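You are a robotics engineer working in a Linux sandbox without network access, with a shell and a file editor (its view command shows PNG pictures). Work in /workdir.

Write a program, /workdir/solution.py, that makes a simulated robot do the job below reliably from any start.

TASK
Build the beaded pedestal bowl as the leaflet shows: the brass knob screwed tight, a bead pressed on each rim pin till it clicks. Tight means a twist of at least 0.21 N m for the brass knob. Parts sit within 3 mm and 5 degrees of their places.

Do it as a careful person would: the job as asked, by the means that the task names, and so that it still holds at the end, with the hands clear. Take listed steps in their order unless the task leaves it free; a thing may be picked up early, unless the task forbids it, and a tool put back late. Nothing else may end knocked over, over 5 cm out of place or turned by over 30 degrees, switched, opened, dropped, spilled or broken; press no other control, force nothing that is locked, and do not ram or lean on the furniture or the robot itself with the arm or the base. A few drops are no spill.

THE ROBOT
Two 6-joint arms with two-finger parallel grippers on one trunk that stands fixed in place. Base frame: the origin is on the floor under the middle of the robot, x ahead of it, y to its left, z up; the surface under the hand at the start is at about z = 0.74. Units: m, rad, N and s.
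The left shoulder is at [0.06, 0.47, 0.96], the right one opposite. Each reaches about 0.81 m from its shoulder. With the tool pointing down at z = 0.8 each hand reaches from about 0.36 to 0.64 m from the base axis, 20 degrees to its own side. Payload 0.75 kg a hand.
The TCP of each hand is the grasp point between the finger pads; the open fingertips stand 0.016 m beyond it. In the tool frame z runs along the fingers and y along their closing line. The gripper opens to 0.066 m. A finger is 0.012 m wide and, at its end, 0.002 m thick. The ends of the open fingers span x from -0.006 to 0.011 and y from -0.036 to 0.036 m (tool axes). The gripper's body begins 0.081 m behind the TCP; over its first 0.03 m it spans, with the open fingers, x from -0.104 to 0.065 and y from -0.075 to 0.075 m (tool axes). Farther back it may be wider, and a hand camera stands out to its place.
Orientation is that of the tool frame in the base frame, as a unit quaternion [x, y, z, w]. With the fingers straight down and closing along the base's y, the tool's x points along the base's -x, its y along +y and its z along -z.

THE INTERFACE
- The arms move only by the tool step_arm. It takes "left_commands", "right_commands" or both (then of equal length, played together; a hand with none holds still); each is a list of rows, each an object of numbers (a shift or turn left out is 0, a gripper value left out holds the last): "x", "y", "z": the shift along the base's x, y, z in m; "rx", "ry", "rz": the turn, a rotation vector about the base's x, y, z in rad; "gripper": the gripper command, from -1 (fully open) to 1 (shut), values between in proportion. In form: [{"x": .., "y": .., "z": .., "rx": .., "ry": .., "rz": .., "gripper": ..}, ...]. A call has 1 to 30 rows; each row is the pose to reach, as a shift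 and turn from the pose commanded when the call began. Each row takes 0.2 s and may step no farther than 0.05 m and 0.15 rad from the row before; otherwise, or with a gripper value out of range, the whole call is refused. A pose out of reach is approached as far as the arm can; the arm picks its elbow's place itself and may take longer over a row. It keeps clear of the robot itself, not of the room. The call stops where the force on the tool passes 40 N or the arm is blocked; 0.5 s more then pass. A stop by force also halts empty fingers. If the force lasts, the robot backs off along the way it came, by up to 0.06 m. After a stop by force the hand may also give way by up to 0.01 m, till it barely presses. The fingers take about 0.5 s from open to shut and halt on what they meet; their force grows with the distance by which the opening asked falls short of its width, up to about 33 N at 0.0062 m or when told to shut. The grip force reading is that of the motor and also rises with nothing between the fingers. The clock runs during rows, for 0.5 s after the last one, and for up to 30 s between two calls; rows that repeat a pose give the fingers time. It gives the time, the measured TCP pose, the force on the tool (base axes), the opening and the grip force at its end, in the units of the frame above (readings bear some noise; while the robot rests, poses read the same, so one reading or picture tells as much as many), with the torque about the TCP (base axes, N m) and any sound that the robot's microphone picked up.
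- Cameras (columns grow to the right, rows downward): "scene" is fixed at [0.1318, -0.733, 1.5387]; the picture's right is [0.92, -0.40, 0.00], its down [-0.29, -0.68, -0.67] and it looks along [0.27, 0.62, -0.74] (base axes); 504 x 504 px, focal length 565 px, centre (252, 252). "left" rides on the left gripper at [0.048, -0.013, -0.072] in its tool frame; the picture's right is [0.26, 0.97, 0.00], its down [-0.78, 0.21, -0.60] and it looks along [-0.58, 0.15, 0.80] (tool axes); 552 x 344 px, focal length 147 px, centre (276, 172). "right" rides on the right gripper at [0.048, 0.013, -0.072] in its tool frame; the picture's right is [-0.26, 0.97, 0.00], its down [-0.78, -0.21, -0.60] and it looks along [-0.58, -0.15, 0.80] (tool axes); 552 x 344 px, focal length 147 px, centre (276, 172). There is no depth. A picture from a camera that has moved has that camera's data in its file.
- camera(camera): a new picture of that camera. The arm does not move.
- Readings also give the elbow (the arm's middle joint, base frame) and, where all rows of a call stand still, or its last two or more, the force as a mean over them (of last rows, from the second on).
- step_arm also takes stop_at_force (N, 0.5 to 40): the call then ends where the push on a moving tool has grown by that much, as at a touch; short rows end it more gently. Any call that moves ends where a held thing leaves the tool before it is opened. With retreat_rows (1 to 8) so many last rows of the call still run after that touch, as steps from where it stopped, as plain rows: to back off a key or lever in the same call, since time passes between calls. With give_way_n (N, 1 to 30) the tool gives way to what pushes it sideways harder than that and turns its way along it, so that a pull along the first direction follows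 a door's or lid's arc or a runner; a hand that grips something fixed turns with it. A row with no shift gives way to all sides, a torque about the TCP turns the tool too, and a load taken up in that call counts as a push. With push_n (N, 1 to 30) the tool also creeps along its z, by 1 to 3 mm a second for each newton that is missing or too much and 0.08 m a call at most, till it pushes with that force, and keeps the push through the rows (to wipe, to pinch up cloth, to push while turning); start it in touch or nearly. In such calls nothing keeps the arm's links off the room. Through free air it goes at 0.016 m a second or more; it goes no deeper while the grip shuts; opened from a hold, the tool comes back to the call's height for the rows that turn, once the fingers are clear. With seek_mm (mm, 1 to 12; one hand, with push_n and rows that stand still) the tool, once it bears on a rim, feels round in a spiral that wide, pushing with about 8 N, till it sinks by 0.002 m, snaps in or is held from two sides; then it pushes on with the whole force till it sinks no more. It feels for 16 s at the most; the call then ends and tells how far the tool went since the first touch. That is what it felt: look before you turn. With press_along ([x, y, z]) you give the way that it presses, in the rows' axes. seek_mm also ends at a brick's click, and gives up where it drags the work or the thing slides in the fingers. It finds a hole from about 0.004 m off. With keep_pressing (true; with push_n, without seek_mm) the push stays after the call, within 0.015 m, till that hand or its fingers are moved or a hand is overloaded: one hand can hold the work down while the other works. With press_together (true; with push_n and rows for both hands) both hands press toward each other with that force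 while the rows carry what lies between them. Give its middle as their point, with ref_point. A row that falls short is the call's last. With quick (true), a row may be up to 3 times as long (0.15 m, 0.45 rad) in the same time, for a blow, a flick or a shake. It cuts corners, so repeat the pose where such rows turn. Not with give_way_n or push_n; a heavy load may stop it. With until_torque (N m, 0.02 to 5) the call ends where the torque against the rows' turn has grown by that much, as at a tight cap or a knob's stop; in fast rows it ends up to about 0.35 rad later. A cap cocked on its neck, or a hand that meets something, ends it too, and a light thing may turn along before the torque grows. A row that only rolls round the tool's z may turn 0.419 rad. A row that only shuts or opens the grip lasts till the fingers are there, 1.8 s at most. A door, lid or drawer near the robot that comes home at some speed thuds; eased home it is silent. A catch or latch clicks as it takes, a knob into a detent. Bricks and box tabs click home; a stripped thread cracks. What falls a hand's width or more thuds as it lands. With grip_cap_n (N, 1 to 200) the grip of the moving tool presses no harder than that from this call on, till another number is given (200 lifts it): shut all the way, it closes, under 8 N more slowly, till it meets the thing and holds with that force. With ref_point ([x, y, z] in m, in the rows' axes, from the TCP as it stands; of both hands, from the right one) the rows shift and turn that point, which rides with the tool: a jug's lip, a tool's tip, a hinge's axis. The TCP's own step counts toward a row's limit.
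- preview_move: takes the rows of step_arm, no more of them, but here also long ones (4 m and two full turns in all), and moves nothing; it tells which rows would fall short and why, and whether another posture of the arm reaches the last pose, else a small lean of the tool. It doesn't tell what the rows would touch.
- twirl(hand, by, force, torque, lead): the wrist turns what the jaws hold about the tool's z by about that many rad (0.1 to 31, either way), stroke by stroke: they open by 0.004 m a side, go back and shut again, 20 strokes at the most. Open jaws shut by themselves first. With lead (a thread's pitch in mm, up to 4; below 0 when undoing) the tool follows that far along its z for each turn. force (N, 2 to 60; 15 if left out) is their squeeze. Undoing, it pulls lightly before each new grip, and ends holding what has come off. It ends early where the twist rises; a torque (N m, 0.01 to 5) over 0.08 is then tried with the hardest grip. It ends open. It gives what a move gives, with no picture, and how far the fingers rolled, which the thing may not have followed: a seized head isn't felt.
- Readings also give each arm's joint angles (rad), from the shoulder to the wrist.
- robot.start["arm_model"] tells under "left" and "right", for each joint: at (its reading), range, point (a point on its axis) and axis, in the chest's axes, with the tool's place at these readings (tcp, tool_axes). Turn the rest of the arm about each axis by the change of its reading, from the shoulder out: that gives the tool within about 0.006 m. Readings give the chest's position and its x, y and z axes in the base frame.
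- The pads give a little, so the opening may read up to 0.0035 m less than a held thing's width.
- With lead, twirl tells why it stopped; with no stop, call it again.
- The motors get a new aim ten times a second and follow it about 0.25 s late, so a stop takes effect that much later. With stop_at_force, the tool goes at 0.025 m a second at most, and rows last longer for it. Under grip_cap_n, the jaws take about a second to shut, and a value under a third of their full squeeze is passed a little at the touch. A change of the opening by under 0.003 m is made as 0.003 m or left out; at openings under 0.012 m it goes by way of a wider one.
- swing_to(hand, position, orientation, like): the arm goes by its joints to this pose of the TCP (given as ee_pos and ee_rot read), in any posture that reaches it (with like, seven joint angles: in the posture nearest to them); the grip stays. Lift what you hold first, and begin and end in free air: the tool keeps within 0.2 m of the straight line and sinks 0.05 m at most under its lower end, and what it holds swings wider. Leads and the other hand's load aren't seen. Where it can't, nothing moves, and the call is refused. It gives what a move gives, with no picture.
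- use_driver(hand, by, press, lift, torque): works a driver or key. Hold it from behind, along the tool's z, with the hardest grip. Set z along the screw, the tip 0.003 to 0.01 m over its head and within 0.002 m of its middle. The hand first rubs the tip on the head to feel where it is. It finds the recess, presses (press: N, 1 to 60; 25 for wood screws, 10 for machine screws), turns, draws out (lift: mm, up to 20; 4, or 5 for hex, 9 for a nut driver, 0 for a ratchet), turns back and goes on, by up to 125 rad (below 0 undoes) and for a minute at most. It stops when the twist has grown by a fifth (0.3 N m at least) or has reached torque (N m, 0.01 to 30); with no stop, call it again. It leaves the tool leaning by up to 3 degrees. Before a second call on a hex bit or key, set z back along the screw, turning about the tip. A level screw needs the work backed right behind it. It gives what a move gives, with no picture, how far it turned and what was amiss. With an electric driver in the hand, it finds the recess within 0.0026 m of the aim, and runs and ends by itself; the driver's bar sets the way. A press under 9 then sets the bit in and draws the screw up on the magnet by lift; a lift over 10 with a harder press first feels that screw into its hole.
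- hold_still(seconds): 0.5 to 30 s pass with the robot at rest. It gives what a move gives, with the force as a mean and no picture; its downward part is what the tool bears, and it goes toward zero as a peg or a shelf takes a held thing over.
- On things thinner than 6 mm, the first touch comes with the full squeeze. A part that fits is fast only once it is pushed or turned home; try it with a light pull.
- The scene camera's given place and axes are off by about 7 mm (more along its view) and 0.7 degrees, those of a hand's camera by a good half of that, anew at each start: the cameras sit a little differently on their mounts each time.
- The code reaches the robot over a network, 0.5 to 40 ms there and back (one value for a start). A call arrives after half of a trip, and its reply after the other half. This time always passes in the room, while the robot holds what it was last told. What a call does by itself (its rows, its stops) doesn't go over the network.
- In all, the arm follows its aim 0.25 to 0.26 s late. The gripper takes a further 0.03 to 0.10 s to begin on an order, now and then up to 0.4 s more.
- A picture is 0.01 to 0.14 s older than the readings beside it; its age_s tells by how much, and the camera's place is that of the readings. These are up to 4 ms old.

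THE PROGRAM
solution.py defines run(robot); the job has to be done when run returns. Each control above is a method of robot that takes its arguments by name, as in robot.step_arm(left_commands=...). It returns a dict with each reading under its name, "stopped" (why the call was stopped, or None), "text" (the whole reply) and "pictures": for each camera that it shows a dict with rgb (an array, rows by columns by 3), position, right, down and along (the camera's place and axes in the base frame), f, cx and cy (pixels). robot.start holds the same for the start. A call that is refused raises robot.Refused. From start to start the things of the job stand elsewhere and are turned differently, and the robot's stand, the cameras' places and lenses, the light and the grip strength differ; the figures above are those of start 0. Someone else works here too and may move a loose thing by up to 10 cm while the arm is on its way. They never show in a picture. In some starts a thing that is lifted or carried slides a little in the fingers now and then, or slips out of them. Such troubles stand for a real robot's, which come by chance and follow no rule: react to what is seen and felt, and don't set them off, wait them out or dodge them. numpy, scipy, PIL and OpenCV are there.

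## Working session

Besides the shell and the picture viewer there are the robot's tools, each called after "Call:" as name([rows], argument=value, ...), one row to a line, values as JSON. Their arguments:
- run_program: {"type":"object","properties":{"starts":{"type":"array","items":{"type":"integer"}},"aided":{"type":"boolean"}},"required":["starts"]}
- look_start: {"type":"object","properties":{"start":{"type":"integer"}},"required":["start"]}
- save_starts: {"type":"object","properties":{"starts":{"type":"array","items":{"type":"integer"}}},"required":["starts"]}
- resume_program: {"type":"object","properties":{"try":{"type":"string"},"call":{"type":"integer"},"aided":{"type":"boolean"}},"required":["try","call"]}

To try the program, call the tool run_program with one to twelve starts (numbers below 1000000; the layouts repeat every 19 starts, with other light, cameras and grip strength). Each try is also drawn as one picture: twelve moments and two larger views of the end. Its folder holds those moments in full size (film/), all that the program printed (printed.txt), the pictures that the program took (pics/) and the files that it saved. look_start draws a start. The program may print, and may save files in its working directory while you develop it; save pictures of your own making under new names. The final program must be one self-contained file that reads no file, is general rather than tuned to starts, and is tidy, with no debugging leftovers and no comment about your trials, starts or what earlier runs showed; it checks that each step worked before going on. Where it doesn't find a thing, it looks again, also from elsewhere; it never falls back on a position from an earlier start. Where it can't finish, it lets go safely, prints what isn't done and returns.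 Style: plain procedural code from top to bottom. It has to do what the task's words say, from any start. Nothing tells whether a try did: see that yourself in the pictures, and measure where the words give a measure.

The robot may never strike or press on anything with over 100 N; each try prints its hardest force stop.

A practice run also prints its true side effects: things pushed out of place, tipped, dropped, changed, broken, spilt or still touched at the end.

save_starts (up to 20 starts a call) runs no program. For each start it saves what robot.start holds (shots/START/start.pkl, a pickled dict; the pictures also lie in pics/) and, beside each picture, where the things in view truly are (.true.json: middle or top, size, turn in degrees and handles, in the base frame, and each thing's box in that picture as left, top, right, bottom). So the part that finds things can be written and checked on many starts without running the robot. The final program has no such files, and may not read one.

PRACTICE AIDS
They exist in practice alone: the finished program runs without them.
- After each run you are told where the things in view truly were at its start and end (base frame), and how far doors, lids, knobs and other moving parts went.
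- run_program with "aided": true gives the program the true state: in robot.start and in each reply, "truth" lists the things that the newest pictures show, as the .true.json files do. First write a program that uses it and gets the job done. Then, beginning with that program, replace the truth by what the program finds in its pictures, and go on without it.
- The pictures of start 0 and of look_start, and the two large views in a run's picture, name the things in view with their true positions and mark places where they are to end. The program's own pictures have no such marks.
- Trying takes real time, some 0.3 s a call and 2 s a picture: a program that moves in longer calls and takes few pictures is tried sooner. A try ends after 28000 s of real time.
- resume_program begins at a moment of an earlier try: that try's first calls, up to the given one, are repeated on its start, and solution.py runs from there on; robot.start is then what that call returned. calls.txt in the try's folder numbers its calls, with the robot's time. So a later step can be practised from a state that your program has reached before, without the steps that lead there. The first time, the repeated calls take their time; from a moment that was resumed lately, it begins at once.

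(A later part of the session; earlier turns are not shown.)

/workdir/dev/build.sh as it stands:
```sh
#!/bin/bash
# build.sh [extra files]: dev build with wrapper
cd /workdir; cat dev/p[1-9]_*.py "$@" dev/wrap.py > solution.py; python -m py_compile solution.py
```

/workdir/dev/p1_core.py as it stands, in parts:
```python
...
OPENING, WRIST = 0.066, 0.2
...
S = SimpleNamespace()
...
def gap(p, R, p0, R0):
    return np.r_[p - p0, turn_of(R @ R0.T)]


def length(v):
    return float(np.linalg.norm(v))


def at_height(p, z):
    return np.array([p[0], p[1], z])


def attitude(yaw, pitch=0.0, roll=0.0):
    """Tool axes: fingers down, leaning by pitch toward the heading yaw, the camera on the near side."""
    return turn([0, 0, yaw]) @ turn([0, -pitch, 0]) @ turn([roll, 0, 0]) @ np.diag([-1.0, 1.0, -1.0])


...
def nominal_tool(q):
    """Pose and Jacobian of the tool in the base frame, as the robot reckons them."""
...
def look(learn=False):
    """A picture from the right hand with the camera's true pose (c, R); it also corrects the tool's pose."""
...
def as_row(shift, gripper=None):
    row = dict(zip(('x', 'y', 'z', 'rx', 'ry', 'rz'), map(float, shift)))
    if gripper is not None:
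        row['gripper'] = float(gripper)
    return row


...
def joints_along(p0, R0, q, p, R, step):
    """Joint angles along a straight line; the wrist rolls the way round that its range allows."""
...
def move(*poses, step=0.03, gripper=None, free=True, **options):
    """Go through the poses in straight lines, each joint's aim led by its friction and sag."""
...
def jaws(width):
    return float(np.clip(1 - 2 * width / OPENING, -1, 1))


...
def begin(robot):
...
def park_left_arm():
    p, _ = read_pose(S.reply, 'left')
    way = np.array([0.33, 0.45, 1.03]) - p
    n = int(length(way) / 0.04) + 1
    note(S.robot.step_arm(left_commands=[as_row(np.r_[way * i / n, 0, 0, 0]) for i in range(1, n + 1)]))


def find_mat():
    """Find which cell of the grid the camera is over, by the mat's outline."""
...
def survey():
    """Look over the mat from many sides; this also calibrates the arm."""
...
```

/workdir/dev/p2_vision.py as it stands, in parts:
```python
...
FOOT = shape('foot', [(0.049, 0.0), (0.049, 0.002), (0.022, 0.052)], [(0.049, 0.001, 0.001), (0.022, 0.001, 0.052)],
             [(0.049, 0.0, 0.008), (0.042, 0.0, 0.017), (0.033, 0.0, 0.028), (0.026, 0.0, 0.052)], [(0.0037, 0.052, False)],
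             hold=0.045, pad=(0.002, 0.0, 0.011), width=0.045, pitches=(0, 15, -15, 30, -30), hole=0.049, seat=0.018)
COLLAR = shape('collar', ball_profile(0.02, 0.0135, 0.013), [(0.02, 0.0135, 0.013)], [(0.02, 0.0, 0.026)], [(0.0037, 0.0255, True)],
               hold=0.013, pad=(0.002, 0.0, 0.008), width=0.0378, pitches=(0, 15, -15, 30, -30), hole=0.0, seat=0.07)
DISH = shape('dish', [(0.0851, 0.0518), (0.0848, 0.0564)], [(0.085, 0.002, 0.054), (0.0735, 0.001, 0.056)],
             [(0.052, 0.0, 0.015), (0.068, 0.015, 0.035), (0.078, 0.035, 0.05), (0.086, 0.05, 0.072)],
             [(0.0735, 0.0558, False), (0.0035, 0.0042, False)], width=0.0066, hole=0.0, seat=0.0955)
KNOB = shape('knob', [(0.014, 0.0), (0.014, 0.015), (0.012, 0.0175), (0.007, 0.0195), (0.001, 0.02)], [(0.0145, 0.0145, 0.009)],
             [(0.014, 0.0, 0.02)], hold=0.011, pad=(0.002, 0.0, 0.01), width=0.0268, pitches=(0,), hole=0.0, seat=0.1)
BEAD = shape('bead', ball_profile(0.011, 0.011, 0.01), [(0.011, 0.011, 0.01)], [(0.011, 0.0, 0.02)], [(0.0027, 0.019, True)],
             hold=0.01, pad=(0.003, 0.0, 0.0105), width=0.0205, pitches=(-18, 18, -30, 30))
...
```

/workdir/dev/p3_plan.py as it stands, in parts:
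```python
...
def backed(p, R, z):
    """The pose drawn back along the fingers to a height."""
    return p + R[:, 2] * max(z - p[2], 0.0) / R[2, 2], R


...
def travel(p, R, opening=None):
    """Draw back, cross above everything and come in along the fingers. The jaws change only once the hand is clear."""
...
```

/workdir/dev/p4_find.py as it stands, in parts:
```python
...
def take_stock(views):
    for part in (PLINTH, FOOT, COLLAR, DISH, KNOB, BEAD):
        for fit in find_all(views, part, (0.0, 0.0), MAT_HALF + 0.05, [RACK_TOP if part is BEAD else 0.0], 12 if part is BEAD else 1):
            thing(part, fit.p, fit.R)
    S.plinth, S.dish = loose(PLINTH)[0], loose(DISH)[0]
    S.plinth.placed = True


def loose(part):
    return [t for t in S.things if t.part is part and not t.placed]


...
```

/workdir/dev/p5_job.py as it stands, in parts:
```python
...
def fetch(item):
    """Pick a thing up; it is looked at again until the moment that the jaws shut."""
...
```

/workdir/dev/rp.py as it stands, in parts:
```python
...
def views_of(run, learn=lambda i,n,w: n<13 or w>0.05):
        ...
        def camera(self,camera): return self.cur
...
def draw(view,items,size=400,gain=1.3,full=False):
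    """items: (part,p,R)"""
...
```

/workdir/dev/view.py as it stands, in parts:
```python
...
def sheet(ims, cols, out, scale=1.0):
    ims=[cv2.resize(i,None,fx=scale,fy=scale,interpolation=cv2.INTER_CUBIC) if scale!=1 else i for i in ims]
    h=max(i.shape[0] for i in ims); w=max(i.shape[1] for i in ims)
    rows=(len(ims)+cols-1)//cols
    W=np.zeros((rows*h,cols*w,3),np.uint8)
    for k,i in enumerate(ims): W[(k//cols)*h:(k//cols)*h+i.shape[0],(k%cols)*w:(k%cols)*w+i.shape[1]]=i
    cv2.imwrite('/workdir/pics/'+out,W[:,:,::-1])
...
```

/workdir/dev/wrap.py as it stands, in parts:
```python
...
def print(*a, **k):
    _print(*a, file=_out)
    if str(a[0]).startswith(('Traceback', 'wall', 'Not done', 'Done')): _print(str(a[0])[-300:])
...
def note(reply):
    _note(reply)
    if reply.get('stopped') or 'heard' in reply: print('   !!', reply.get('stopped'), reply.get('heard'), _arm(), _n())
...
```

View /workdir/runs/031_start16/film.png

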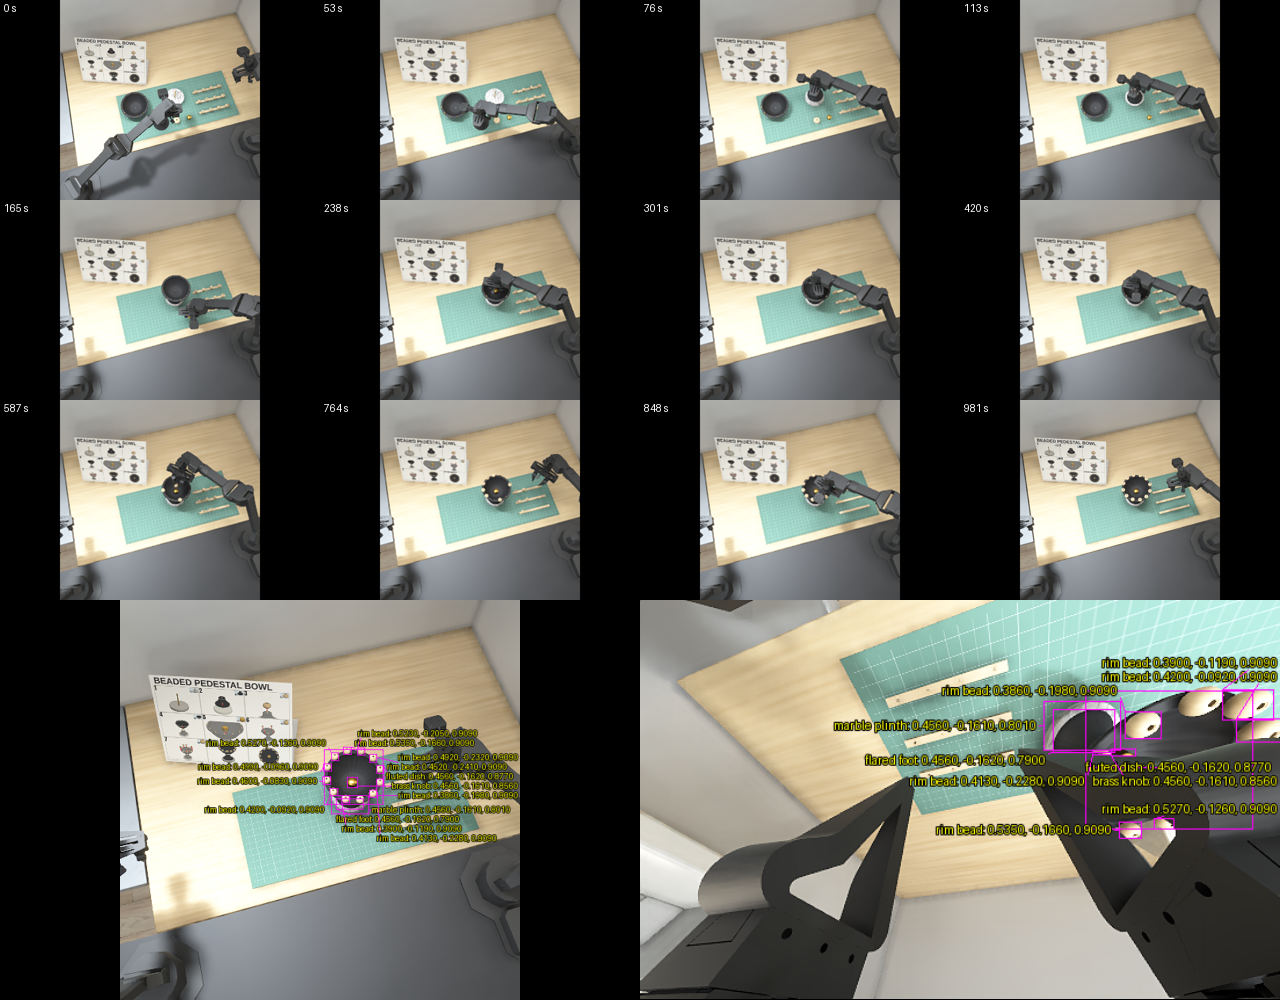

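```bash
cd /workdir/dev; cat > e17.py <<'E'

def all_truth():
    out = []
    for cam in ('scene',):
        out += S.robot.camera(camera=cam).get('truth', [])
    return out
def changed(before):
    now = all_truth()
    for t in now:
        if not any(b['name'] == t['name'] and length(np.subtract(b['centre'], t['centre'])) < 0.002 and abs(b['tilt'] - t['tilt']) < 3 for b in before):
            print('    NOW', t['name'], np.round((np.array(t['centre']) - [0.403, -0.147, 0.746]) * 1000), 'tilt', t['tilt'], 'yaw', t['yaw'])
    return now
def drop(item, to, share, z):
    fetch(item)
    move(backed(S.p, S.R, z))
    p0 = S.p.copy(); p1 = at_height(np.r_[to, 0], z)
    path = joints_along(S.p, S.R, S.q, p1, S.R, 0.03)
    P0, R0, _ = nominal_tool(S.aim)
    rows = [as_row(gap(*nominal_tool(q + S.sag)[:2], P0, R0), 1.0 if i < share * len(path) else jaws(item.part.width + 0.008)) for i, q in enumerate(path)]
    S.carried = None
    note(S.robot.step_arm(right_commands=rows))
    print('DROP', item.part.name, 'from', np.round(p0 * 1000), 'to', np.round(p1 * 1000), 'hand', np.round(S.p * 1000), S.reply['text'][:300].replace('\n', ' | '))
    S.aim, S.exact = S.q + S.sag, False
    note(S.robot.hold_still(seconds=4)); S.things = [t for t in S.things if t is not item]
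def run(robot):
    begin(robot); park_left_arm(); find_mat(); take_stock(survey())
    now = all_truth()
    rng = np.random.default_rng(int(robot.start['right_ee_pos'][0] * 1e4))
    for i in range(4):
        b = max(loose(BEAD), key=lambda t: length(t.p - S.plinth.p))
        drop(b, (rng.uniform(0.0, 0.1), -0.05), rng.uniform(0.0, 0.6), rng.choice([0.08, 0.2]))
        now = changed(now)
    for part, z in ((KNOB, 0.2), (COLLAR, 0.15), (FOOT, 0.19), (DISH, 0.2)):
        try:
            it = loose(part)[0]
            drop(it, it.p[:2] + 0.7 * (S.plinth.p - it.p)[:2], rng.uniform(0.0, 0.3), z)
            now = changed(now)
        except Trouble as e: print(e)
    travel(np.array([-0.0, -0.22, 0.2]), attitude(0.0), OPENING)
    survey()
E
./build.sh dev/e17.py
```

```text
(no output)
```

Call:
run_program(starts=[1,2,9], aided=true)

```text
start 1: the program ran to its end; ended at 255 s after 171 calls; force stops 0; side effects: pb bead12 on the floor; picture: runs/032_start1/film.png
truly, at the start (base frame, m): marble plinth middle [0.453, -0.147, 0.801], turned -90.0 degrees; flared foot middle [0.318, -0.022, 0.772], turned -90.0 degrees; wooden collar middle [0.303, -0.117, 0.759], turned -90.0 degrees; fluted dish middle [0.453, 0.108, 0.781], turned -90.0 degrees; brass knob middle [0.303, -0.197, 0.756], turned -90.0 degrees; rim bead middle [0.313, -0.287, 0.766], turned -90.0 degrees; rim bead middle [0.313, -0.339, 0.766], turned -90.0 degrees; rim bead middle [0.313, -0.391, 0.766], turned -90.0 degrees; rim bead middle [0.313, -0.443, 0.766], turned -90.0 degrees; rim bead middle [0.383, -0.287, 0.766], turned -90.0 degrees; rim bead middle [0.383, -0.339, 0.766], turned -90.0 degrees; rim bead middle [0.383, -0.391, 0.766], turned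 -90.0 degrees; rim bead middle [0.383, -0.443, 0.766], turned -90.0 degrees; rim bead middle [0.453, -0.287, 0.766], turned -90.0 degrees; rim bead middle [0.453, -0.339, 0.766], turned -90.0 degrees; rim bead middle [0.453, -0.391, 0.766], turned -90.0 degrees
truly, at the end (base frame, m): marble plinth middle [0.453, -0.147, 0.801], turned -90.0 degrees; flared foot middle [0.327, -0.031, 0.772], turned -89.0 degrees; wooden collar middle [0.331, -0.121, 0.759], turned -84.0 degrees; fluted dish middle [0.425, -0.04, 0.784], turned -75.0 degrees; brass knob middle [0.355, -0.099, 0.76], turned 117.0 degrees; rim bead middle [0.313, -0.287, 0.766], turned -90.0 degrees; rim bead middle [0.313, -0.339, 0.766], turned -90.0 degrees; rim bead middle [0.349, -0.196, 0.756], turned 105.0 degrees; rim bead middle [0.344, -0.387, 0.756], turned -90.0 degrees; rim bead middle [0.383, -0.287, 0.766], turned -99.0 degrees; rim bead middle [0.383, -0.339, 0.766], turned -90.0 degrees; rim bead middle [0.383, -0.391, 0.766], turned -90.0 degrees; rim bead middle [0.426, -0.381, 0.757], turned -154.0 degrees; rim bead middle [0.453, -0.287, 0.766], turned -90.0 degrees; rim bead middle [0.453, -0.339, 0.766], turned -90.0 degrees; rim bead middle [0.453, -0.392, 0.766], turned -90.0 degrees
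wall 235 cpu 15

start 2: the program ran to its end; ended at 293 s after 188 calls; force stops 0; side effects: none; picture: runs/032_start2/film.png
truly, at the start (base frame, m): marble plinth middle [0.453, -0.147, 0.801], turned -90.0 degrees; flared foot middle [0.318, -0.022, 0.772], turned -90.0 degrees; wooden collar middle [0.303, -0.117, 0.759], turned -90.0 degrees; fluted dish middle [0.453, 0.108, 0.781], turned -90.0 degrees; brass knob middle [0.303, -0.197, 0.756], turned -90.0 degrees; rim bead middle [0.313, -0.287, 0.766], turned -90.0 degrees; rim bead middle [0.313, -0.339, 0.766], turned -90.0 degrees; rim bead middle [0.313, -0.391, 0.766], turned -90.0 degrees; rim bead middle [0.313, -0.443, 0.766], turned -90.0 degrees; rim bead middle [0.383, -0.287, 0.766], turned -90.0 degrees; rim bead middle [0.383, -0.339, 0.766], turned -90.0 degrees; rim bead middle [0.383, -0.391, 0.766], turned -90.0 degrees; rim bead middle [0.383, -0.443, 0.766], turned -90.0 degrees; rim bead middle [0.453, -0.287, 0.766], turned -90.0 degrees; rim bead middle [0.453, -0.339, 0.766], turned -90.0 degrees; rim bead middle [0.453, -0.391, 0.766], turned -90.0 degrees
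truly, at the end (base frame, m): marble plinth middle [0.453, -0.147, 0.801], turned -90.0 degrees; flared foot middle [0.33, -0.046, 0.772], turned -89.0 degrees; wooden collar middle [0.322, -0.117, 0.759], turned -83.0 degrees; fluted dish middle [0.391, 0.015, 0.789], turned -85.0 degrees; brass knob middle [0.359, -0.178, 0.756], turned -90.0 degrees; rim bead middle [0.313, -0.287, 0.766], turned -90.0 degrees; rim bead middle [0.313, -0.339, 0.766], turned -90.0 degrees; rim bead middle [0.982, -0.592, 0.75], turned 20.0 degrees; rim bead middle [0.938, -0.124, 0.751], turned 130.0 degrees; rim bead middle [0.383, -0.287, 0.766], turned -78.0 degrees; rim bead middle [0.383, -0.339, 0.766], turned -94.0 degrees; rim bead middle [0.383, -0.391, 0.766], turned -90.0 degrees; rim bead middle [0.444, -0.517, 0.751], turned -111.0 degrees; rim bead middle [0.453, -0.287, 0.766], turned -90.0 degrees; rim bead middle [0.453, -0.339, 0.766], turned -90.0 degrees; rim bead middle [0.453, -0.391, 0.766], turned -90.0 degrees
wall 257 cpu 17

start 9: the program ran to its end; ended at 268 s after 176 calls; force stops 0; side effects: none; picture: runs/032_start9/film.png
truly, at the start (base frame, m): marble plinth middle [0.453, -0.147, 0.801], turned -90.0 degrees; flared foot middle [0.318, -0.022, 0.772], turned -90.0 degrees; wooden collar middle [0.303, -0.117, 0.759], turned -90.0 degrees; fluted dish middle [0.453, 0.108, 0.781], turned -90.0 degrees; brass knob middle [0.303, -0.197, 0.756], turned -90.0 degrees; rim bead middle [0.313, -0.287, 0.766], turned -90.0 degrees; rim bead middle [0.313, -0.339, 0.766], turned -90.0 degrees; rim bead middle [0.313, -0.391, 0.766], turned -90.0 degrees; rim bead middle [0.313, -0.443, 0.766], turned -90.0 degrees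; rim bead middle [0.383, -0.287, 0.766], turned -90.0 degrees; rim bead middle [0.383, -0.339, 0.766], turned -90.0 degrees; rim bead middle [0.383, -0.391, 0.766], turned -90.0 degrees; rim bead middle [0.383, -0.443, 0.766], turned -90.0 degrees; rim bead middle [0.453, -0.287, 0.766], turned -90.0 degrees; rim bead middle [0.453, -0.339, 0.766], turned -90.0 degrees; rim bead middle [0.453, -0.391, 0.766], turned -90.0 degrees
truly, at the end (base frame, m): marble plinth middle [0.453, -0.147, 0.801], turned -90.0 degrees; flared foot middle [0.33, -0.038, 0.772], turned -89.0 degrees; wooden collar middle [0.334, -0.123, 0.759], turned -89.0 degrees; fluted dish middle [0.428, -0.037, 0.783], turned -85.0 degrees; brass knob middle [0.292, -0.224, 0.756], turned 23.0 degrees; rim bead middle [0.313, -0.287, 0.766], turned -90.0 degrees; rim bead middle [0.313, -0.339, 0.766], turned -90.0 degrees; rim bead middle [0.334, -0.445, 0.757], turned -130.0 degrees; rim bead middle [0.34, -0.399, 0.756], turned -90.0 degrees; rim bead middle [0.383, -0.287, 0.766], turned -90.0 degrees; rim bead middle [0.383, -0.339, 0.766], turned -90.0 degrees; rim bead middle [0.383, -0.391, 0.766], turned -68.0 degrees; rim bead middle [0.407, -0.449, 0.756], turned -90.0 degrees; rim bead middle [0.453, -0.287, 0.766], turned -90.0 degrees; rim bead middle [0.453, -0.339, 0.766], turned -90.0 degrees; rim bead middle [0.453, -0.391, 0.766], turned -90.0 degrees
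wall 249 cpu 16
```

```bash
cd /workdir/runs; for s in 1 2 9; do echo == $s; grep -E "^DROP|NOW|Trace|^the" 032_start$s/trace.txt | cut -c1-130; done
```

```text
== 1
DROP bead from [ -75. -304.   80.] to [ 23. -50.  80.] hand [ 21. -51.  80.] time: 61.7 | left_ee_pos: [0.3294, 0.448, 1.0377] | l
    NOW rim bead [ -59. -240.   10.] tilt 0 yaw -90.0
DROP bead from [ -16. -309.   80.] to [ 72. -50.  80.] hand [ 69. -51.  82.] time: 85.2 | left_ee_pos: [0.3294, 0.448, 1.038] | le
    NOW rim bead [  24. -235.   11.] tilt 90 yaw -141.0
DROP bead from [  41. -346.  200.] to [ 34. -50. 200.] hand [ 32. -52. 202.] time: 111.1 | left_ee_pos: [0.3295, 0.4479, 1.038] | 
DROP bead from [ -78. -253.   79.] to [  4. -50.  80.] hand [  1. -52.  81.] time: 133.4 | left_ee_pos: [0.3294, 0.4479, 1.038] | 
    NOW rim bead [-84. -69.  11.] tilt 148 yaw 144.0
    NOW rim bead [ -18. -141.   21.] tilt 20 yaw -100.0
    NOW bowl project board [0. 0. 5.] tilt 0 yaw -90.0
DROP knob from [-104.  -46.  203.] to [  5. -15. 200.] hand [  3. -15. 202.] time: 158.9 | left_ee_pos: [0.3294, 0.4479, 1.0381] |
    NOW brass knob [-48.  48.  14.] tilt 90 yaw 117.0
    NOW rim bead [-54. -49.  10.] tilt 0 yaw 105.0
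    NOW rim bead [ -20. -140.   20.] tilt 0 yaw -99.0
    NOW rim bead [  23. -234.   11.] tilt 96 yaw -154.0
    NOW rim bead [  50. -245.   20.] tilt 0 yaw -90.0
DROP collar from [-98.  33. 150.] to [  5.   9. 150.] hand [  4.   8. 154.] time: 180.6 | left_ee_pos: [0.3294, 0.4479, 1.0381] | 
    NOW wooden collar [-72.  26.  13.] tilt 0 yaw -84.0
DROP foot from [-83. 127. 188.] to [ 10.  38. 190.] hand [ 12.  38. 189.] time: 194.8 | left_ee_pos: [0.3294, 0.4479, 1.0381] | le
    NOW flared foot [-75. 116.  26.] tilt 0 yaw -89.0
DROP dish from [  8. 100. 202.] to [ 50.  77. 200.] hand [ 50.  74. 211.] time: 215.0 | left_ee_pos: [0.3294, 0.4479, 1.0381] | le
    NOW fluted dish [ 22. 107.  38.] tilt 4 yaw -75.0
== 2
DROP bead from [ -70. -345.  199.] to [ 38. -50. 200.] hand [ 36. -52. 199.] time: 64.3 | left_ee_pos: [0.3295, 0.4497, 1.0386] | 
    NOW rim bead [535.  23.   5.] tilt 109 yaw 130.0
DROP bead from [ -15. -349.  200.] to [ 16. -50. 200.] hand [ 12. -50. 202.] time: 88.3 | left_ee_pos: [0.3294, 0.4497, 1.0389] | 
    NOW rim bead [  41. -370.    5.] tilt 84 yaw -111.0
DROP bead from [  41. -348.  202.] to [ 67. -50. 200.] hand [ 64. -51. 200.] time: 117.1 | left_ee_pos: [0.3292, 0.4497, 1.0389] |
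DROP bead from [ -62. -289.  201.] to [ 25. -50. 200.] hand [ 24. -52. 198.] time: 139.4 | left_ee_pos: [0.3292, 0.4497, 1.039] | 
    NOW rim bead [ 579. -445.    4.] tilt 0 yaw 20.0
DROP knob from [-101.  -46.  201.] to [  5. -15. 200.] hand [  3. -16. 202.] time: 166.5 | left_ee_pos: [0.3292, 0.4497, 1.039] | 
    NOW brass knob [-44. -31.  10.] tilt 0 yaw -90.0
DROP collar from [-97.  36. 152.] to [  5.   9. 150.] hand [  4.   8. 155.] time: 189.1 | left_ee_pos: [0.3292, 0.4497, 1.039] | l
    NOW wooden collar [-81.  30.  13.] tilt 0 yaw -83.0
DROP foot from [-84. 128. 190.] to [ 10.  38. 190.] hand [ 10.  36. 187.] time: 208.8 | left_ee_pos: [0.3292, 0.4497, 1.039] | lef
    NOW flared foot [-67. 109.  26.] tilt 0 yaw -89.0
DROP dish from [-41. 127. 203.] to [ 50.  77. 200.] hand [ 49.  76. 211.] time: 252.0 | left_ee_pos: [0.3292, 0.4497, 1.039] | lef
    NOW flared foot [-73. 101.  26.] tilt 0 yaw -89.0
    NOW fluted dish [-12. 162.  43.] tilt 14 yaw -85.0
== 9
DROP bead from [ -77. -300.   80.] to [ 54. -50.  80.] hand [ 49. -48.  82.] time: 62.0 | left_ee_pos: [0.3323, 0.4466, 1.0368] | 
    NOW rim bead [ -63. -252.   10.] tilt 0 yaw -90.0
DROP bead from [  -1. -342.  201.] to [ 33. -50. 200.] hand [ 32. -52. 198.] time: 84.8 | left_ee_pos: [0.3323, 0.4467, 1.0369] | 
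    NOW rim bead [   4. -302.   10.] tilt 0 yaw -90.0
DROP bead from [  46. -309.   79.] to [ 33. -50.  80.] hand [ 31. -52.  83.] time: 108.9 | left_ee_pos: [0.3323, 0.4467, 1.037] | 
DROP bead from [ -50. -283.  201.] to [ 35. -50. 200.] hand [ 30. -50. 201.] time: 133.7 | left_ee_pos: [0.3323, 0.4467, 1.037] | 
    NOW rim bead [ -69. -298.   11.] tilt 84 yaw -130.0
DROP knob from [-99. -48. 201.] to [  5. -15. 200.] hand [  4. -15. 201.] time: 158.8 | left_ee_pos: [0.3323, 0.4467, 1.037] | lef
    NOW brass knob [-111.  -77.   10.] tilt 180 yaw 23.0
DROP collar from [-101.   32.  151.] to [  5.   9. 150.] hand [  6.   8. 153.] time: 179.6 | left_ee_pos: [0.3323, 0.4467, 1.037] 
    NOW wooden collar [-69.  24.  13.] tilt 0 yaw -89.0
DROP foot from [-83. 125. 187.] to [ 10.  38. 190.] hand [ 13.  34. 188.] time: 199.4 | left_ee_pos: [0.3323, 0.4467, 1.037] | lef
    NOW flared foot [-71. 110.  26.] tilt 0 yaw -89.0
DROP dish from [  9.  97. 202.] to [ 50.  77. 200.] hand [ 50.  77. 212.] time: 227.3 | left_ee_pos: [0.3323, 0.4467, 1.037] | lef
    NOW flared foot [-73. 109.  26.] tilt 0 yaw -89.0
    NOW fluted dish [ 25. 110.  37.] tilt 2 yaw -85.0
```

```bash
cd /workdir/dev; python - <<'E'
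import re,glob,numpy as np
for f in sorted(glob.glob('/workdir/runs/03[01]_*/trace.txt')):
    L=open(f).read().split('plan_grip ')[1:]
    for b in L:
        H=re.findall(r'see_held (\w+) held \[(.*?)\] p \[(.*?)\].*sw (\S+).*#(\d+)',b)
        if not H or b.startswith('dish'): continue
        h=np.array([[float(x) for x in a[1].split()] for a in H]); 
        if abs(h-h[0]).max()>1.3 or abs(h[0,2]-dict(foot=56.3,coll=21,knob=20.3,bead=20.3)[b[:4]])>1.3:
            print(f.split('/')[-2],b[:5]); [print('   ',a) for a in H]
E
```

```text
030_start0 foot 
    ('True', ' 2.2 -0.4 56.5', '-84.3 122.5  18.6', '-0.06', '35')
    ('True', ' 2.2  0.1 59.6', '-69.6 117.2 131.1', '-0.61', '38')
    ('True', ' 2.  -0.  60.9', ' 50.4  -3.  128.1', '-0.30', '40')
    ('True', ' 1.8 -0.1 61.5', '50.   1.5 69.6', '-0.08', '42')
030_start14 foot 
    ('True', ' 4.1 -0.5 59.1', '-83.4 124.   21.7', '-0.00', '39')
    ('True', ' 4.  -0.5 59.2', '-69.5 116.9 132.2', '0.03', '42')
    ('True', ' 4.  -0.5 59.4', ' 54.3  -3.1 127.2', '0.02', '44')
    ('True', ' 4.  -0.5 59.3', '47.3  2.3 69.9', '0.06', '46')
030_start14 colla
    ('True', ' 2.6 -0.1 22.3', '-96.7  31.4  24.6', '0.12', '63')
    ('True', ' 2.2  0.  22.9', ' 52.5  -3.4 134.6', '0.07', '66')
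    ('True', ' 2.2  0.1 23.1', ' 48.2   0.7 127.3', '0.16', '68')
    ('True', ' 2.   0.2 23.2', ' 49.6   0.4 115.2', '0.17', '70')
030_start7 knob 
    ('True', ' 0.3  0.  22.3', '-129.  -103.3   24.8', '-0.21', '128')
    ('True', ' 0.   0.  22.3', ' 50.8 -40.8 185.9', '0.03', '131')
    ('True', ' 0.   0.1 22.3', ' 48.4   1.3 129.7', '-0.01', '133')
    ('True', ' 0.   0.1 22.4', ' 52.8  -1.9 115.4', '-0.01', '135')
030_start8 foot 
    ('True', ' 2.3  0.2 57.8', '-83.4 125.8  22.7', '-0.04', '35')
    ('True', ' 2.2  0.2 57.8', '-71.3 117.4 129.6', '0.02', '38')
    ('True', ' 2.2  0.2 58. ', ' 51.7  -4.8 132.3', '0.01', '40')
    ('True', ' 2.2  0.2 58. ', '49.8  3.2 70.2', '0.03', '42')
030_start8 bead 
    ('True', '-0.4  0.  21.7', ' -87.  -295.5   36.2', '0.20', '325')
    ('True', '-0.4 -0.2 21.2', ' 51.4  10.2 183.8', '0.27', '328')
    ('True', '-0.2 -0.6 20.8', '125.5  -3.6 180.1', '0.19', '330')
    ('True', '-0.1 -0.9 20.5', '128.6  -3.  172.4', '0.10', '332')
031_start10 foot 
    ('True', ' 3.  -0.  57.9', '-86.8 123.6  19.6', '-0.05', '37')
    ('True', ' 2.9 -0.  58.1', '-69.3 116.9 132. ', '0.05', '40')
    ('True', ' 2.9 -0.  58.3', ' 51.1  -0.5 127.2', '0.06', '42')
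    ('True', ' 2.8 -0.  58.5', '49.3 -0.9 68.9', '0.10', '44')
031_start10 bead 
    ('True', '-0.9 -0.1 18.8', ' -19.8 -244.3   35.6', '0.15', '385')
    ('True', '-1.1 -0.1 18.5', ' 88.2 -30.  189.9', '0.17', '388')
    ('True', '-1.  -0.1 18.4', '115.6  32.1 182.3', '0.17', '390')
    ('True', '-1.  -0.2 18.3', '116.8  37.9 170.3', '0.14', '392')
031_start10 bead 
    ('True', '-0.4 -0.  21.9', ' -86.7 -190.4   36. ', '-0.00', '453')
    ('True', '-0.7 -0.2 21.8', ' 169.8 -114.   192.1', '0.01', '456')
    ('True', '-0.6 -0.3 21.8', '  8.7  70.4 186. ', '0.16', '458')
    ('True', '-0.6 -0.3 21.8', '  9.   68.9 170.9', '0.16', '460')
031_start10 bead 
    ('True', '-0.2  0.1 21. ', '  50.7 -138.6   33.5', '-0.02', '621')
    ('True', ' 0.   0.1 21.9', ' 129.9 -154.   192.2', '-0.26', '624')
    ('True', ' 0.7  0.5 23.2', '111.4 -40.9 183.7', '-0.35', '626')
    ('True', ' 0.1  0.5 23.5', '115.3 -41.2 171.2', '-0.32', '628')
031_start12 foot 
    ('True', ' 2.   0.  56.4', '-84.1 124.6  19.7', '-0.09', '32')
    ('True', ' 2.1  0.  58.2', '-69.4 116.4 129.1', '-0.32', '35')
    ('True', ' 2.  -0.1 59.2', ' 49.9  -0.4 130.5', '-0.11', '37')
    ('True', ' 1.9 -0.2 59.5', '50.7 -0.2 67.4', '0.03', '39')
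031_start12 bead 
    ('True', ' 0.1  0.2 18.6', ' -87.4 -191.2   35.6', '0.06', '431')
    ('True', ' 0.   0.1 18.8', ' 54.2   5.7 192.2', '0.03', '434')
    ('True', '-0.4  0.1 18.9', '  9.1  65.7 182.8', '0.01', '436')
    ('True', '-0.4  0.  18.9', ' 12.8  67.4 172.3', '0.04', '438')
031_start12 bead 
    ('True', '-1.1  0.2 18.9', ' -88.2 -138.6   34.9', '0.07', '499')
    ('True', '-0.4  0.4 20.7', ' 44.9   2.2 190.5', '-0.40', '502')
    ('True', '-0.9  0.4 21.4', '-19.1 -42.2 177.5', '-0.28', '504')
    ('True', '-1.2  0.3 22. ', '-18.8 -39.9 173.1', '-0.20', '506')
031_start13 knob 
    ('True', ' 1.6 -0.2 21.9', '-100.1  -48.4   24.1', '-0.09', '118')
    ('True', ' 1.4 -0.2 21.8', ' 52.8 -40.1 188.6', '0.02', '121')
    ('True', ' 1.5 -0.3 21.8', ' 50.    0.1 129.6', '-0.02', '123')
    ('True', ' 1.5 -0.3 21.8', ' 49.6   0.5 115.7', '-0.00', '125')
031_start13 bead 
    ('True', '-0.6  0.  18.9', ' -18.8 -244.    34.4', '0.08', '367')
    ('True', '-0.6 -0.1 19. ', ' 87.3 -31.8 194.6', '0.10', '370')
    ('True', '-0.6 -0.1 19.1', '117.2  34.5 180.4', '0.15', '372')
    ('True', '-0.7 -0.1 19.2', '119.7  37.5 174.9', '0.12', '374')
031_start15 foot 
    ('True', ' 0.9  0.  54.8', '-85.1 123.   19. ', '-0.03', '32')
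    ('True', ' 0.8 -0.1 55. ', '-69.4 119.  134.8', '0.07', '35')
    ('True', ' 0.8 -0.1 55.2', ' 50.5  -0.8 130.7', '0.07', '37')
    ('True', ' 0.7 -0.2 55.2', '50.4 -0.8 69.5', '0.10', '39')
031_start15 bead 
    ('True', '-0.3  0.1 18.9', ' -20.  -295.9   35.5', '0.14', '291')
    ('True', '-0.1 -0.  18.9', ' 49.7   8.4 194.2', '0.01', '294')
    ('True', '-0.1 -0.1 19.2', ' 52.4  75.4 177.6', '0.05', '296')
    ('True', '-0.  -0.1 19.4', ' 56.4  79.3 175.1', '0.09', '298')
031_start15 bead 
    ('True', ' 0.3  0.1 18.4', ' -17.5 -242.8   35.9', '0.03', '391')
    ('True', ' 0.2  0.1 18.4', ' 90.4 -31.9 194.9', '0.07', '394')
    ('True', ' 0.1  0.1 18.6', '118.1  35.8 181.4', '0.09', '396')
    ('True', ' 0.1  0.  18.8', '121.9  36.4 174.8', '0.11', '398')
031_start16 bead 
    ('True', '-1.   0.1 18.8', ' -85.8 -296.6   36.2', '-0.05', '246')
    ('True', '-1.   0.  18.6', ' 91.7 -33.3 188.2', '0.30', '249')
    ('True', '-0.9 -0.  18.5', '127.2  -7.9 179.5', '0.29', '251')
    ('True', '-0.9 -0.1 18.4', '131.   -4.  176.2', '0.22', '253')
031_start17 foot 
    ('True', ' 1.8 -0.1 57.8', '-84.3 124.2  20.1', '-0.09', '32')
    ('True', ' 1.7 -0.1 58. ', '-69.3 117.6 129.1', '0.03', '35')
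    ('True', ' 1.7 -0.1 58.3', ' 50.7   1.1 131.1', '0.03', '37')
    ('True', ' 1.7 -0.2 58.4', '49.7  1.  68. ', '0.09', '39')
031_start17 bead 
    ('True', '-0.   0.1 18.8', ' -88.7 -242.4   34.9', '0.03', '335')
    ('True', '-0.2 -0.  18.6', ' 45.9   4.8 189.7', '0.01', '338')
    ('True', '-0.2 -0.1 18.8', ' 45.8 -79.1 179.2', '0.03', '340')
    ('True', '-0.2 -0.1 19. ', ' 48.4 -78.4 171.9', '-0.03', '342')
031_start17 bead 
    ('True', '-0.8  0.1 18.8', ' -87.  -192.1   34.2', '0.05', '436')
    ('True', '-1.   0.  18.9', ' 55.4   0.9 192.8', '-0.01', '440')
    ('True', '-1.1  0.  19.4', ' 11.1  69.4 182.5', '-0.16', '442')
    ('True', '-1.2  0.  19.6', ' 13.6  69.7 172.4', '-0.07', '444')
031_start9 bead 
    ('True', '-0.6 -0.2 18.6', ' -18.6 -139.6   33.8', '0.03', '617')
    ('True', '-0.6 -0.1 18.3', ' 42.9   8.3 193.9', '0.09', '620')
    ('True', '-0.5 -0.2 18.2', ' 86.9 -70.3 182. ', '0.10', '622')
    ('True', '-0.4 -0.3 18.3', ' 87.3 -69.  169.5', '0.08', '624')
```

```bash
cd /workdir/dev
cat view.py | head -40; python - <<'E'
from rp import *
V=views_of('032_start1',learn=lambda i,n,w: n<13)
ks=sorted(V)[-11:]; print(ks)
sheet([draw(V[k],[],552,full=True) for k in (ks[0],ks[1],ks[2],ks[4])],2,'a.png')
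E
```

```text
import pickle, sys, numpy as np, cv2
def load(run): return pickle.load(open(f'/workdir/runs/{run}/log.pkl','rb'))
def sheet(ims, cols, out, scale=1.0):
    ims=[cv2.resize(i,None,fx=scale,fy=scale,interpolation=cv2.INTER_CUBIC) if scale!=1 else i for i in ims]
    h=max(i.shape[0] for i in ims); w=max(i.shape[1] for i in ims)
    rows=(len(ims)+cols-1)//cols
    W=np.zeros((rows*h,cols*w,3),np.uint8)
    for k,i in enumerate(ims): W[(k//cols)*h:(k//cols)*h+i.shape[0],(k%cols)*w:(k%cols)*w+i.shape[1]]=i
    cv2.imwrite('/workdir/pics/'+out,W[:,:,::-1])
def cam_of(p):
    return np.array(p['position'],float), np.array([p['right'],p['down'],p['along']],float)
def topview(p, z=0.746, x=(0.22,0.62), y=(-0.55,0.25), res=0.001, pose=None):
    c,R=cam_of(p) if pose is None else pose
    X,Y=np.meshgrid(np.arange(x[1],x[0],-res),np.arange(y[1],y[0],-res),indexing='ij')
    Q=(np.stack([X,Y,np.full_like(X,z)],-1)-c)@R.T
    d=np.maximum(Q[...,2],1e-6)
    u=p['cx']+p['f']*Q[...,0]/d-0.5; v=p['cy']+p['f']*Q[...,1]/d-0.5
    return cv2.remap(p['rgb'],np.clip(u,-10,2000).astype(np.float32),np.clip(v,-10,2000).astype(np.float32),cv2.INTER_CUBIC)
[151, 153, 155, 157, 159, 161, 163, 165, 167, 169, 171]
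```

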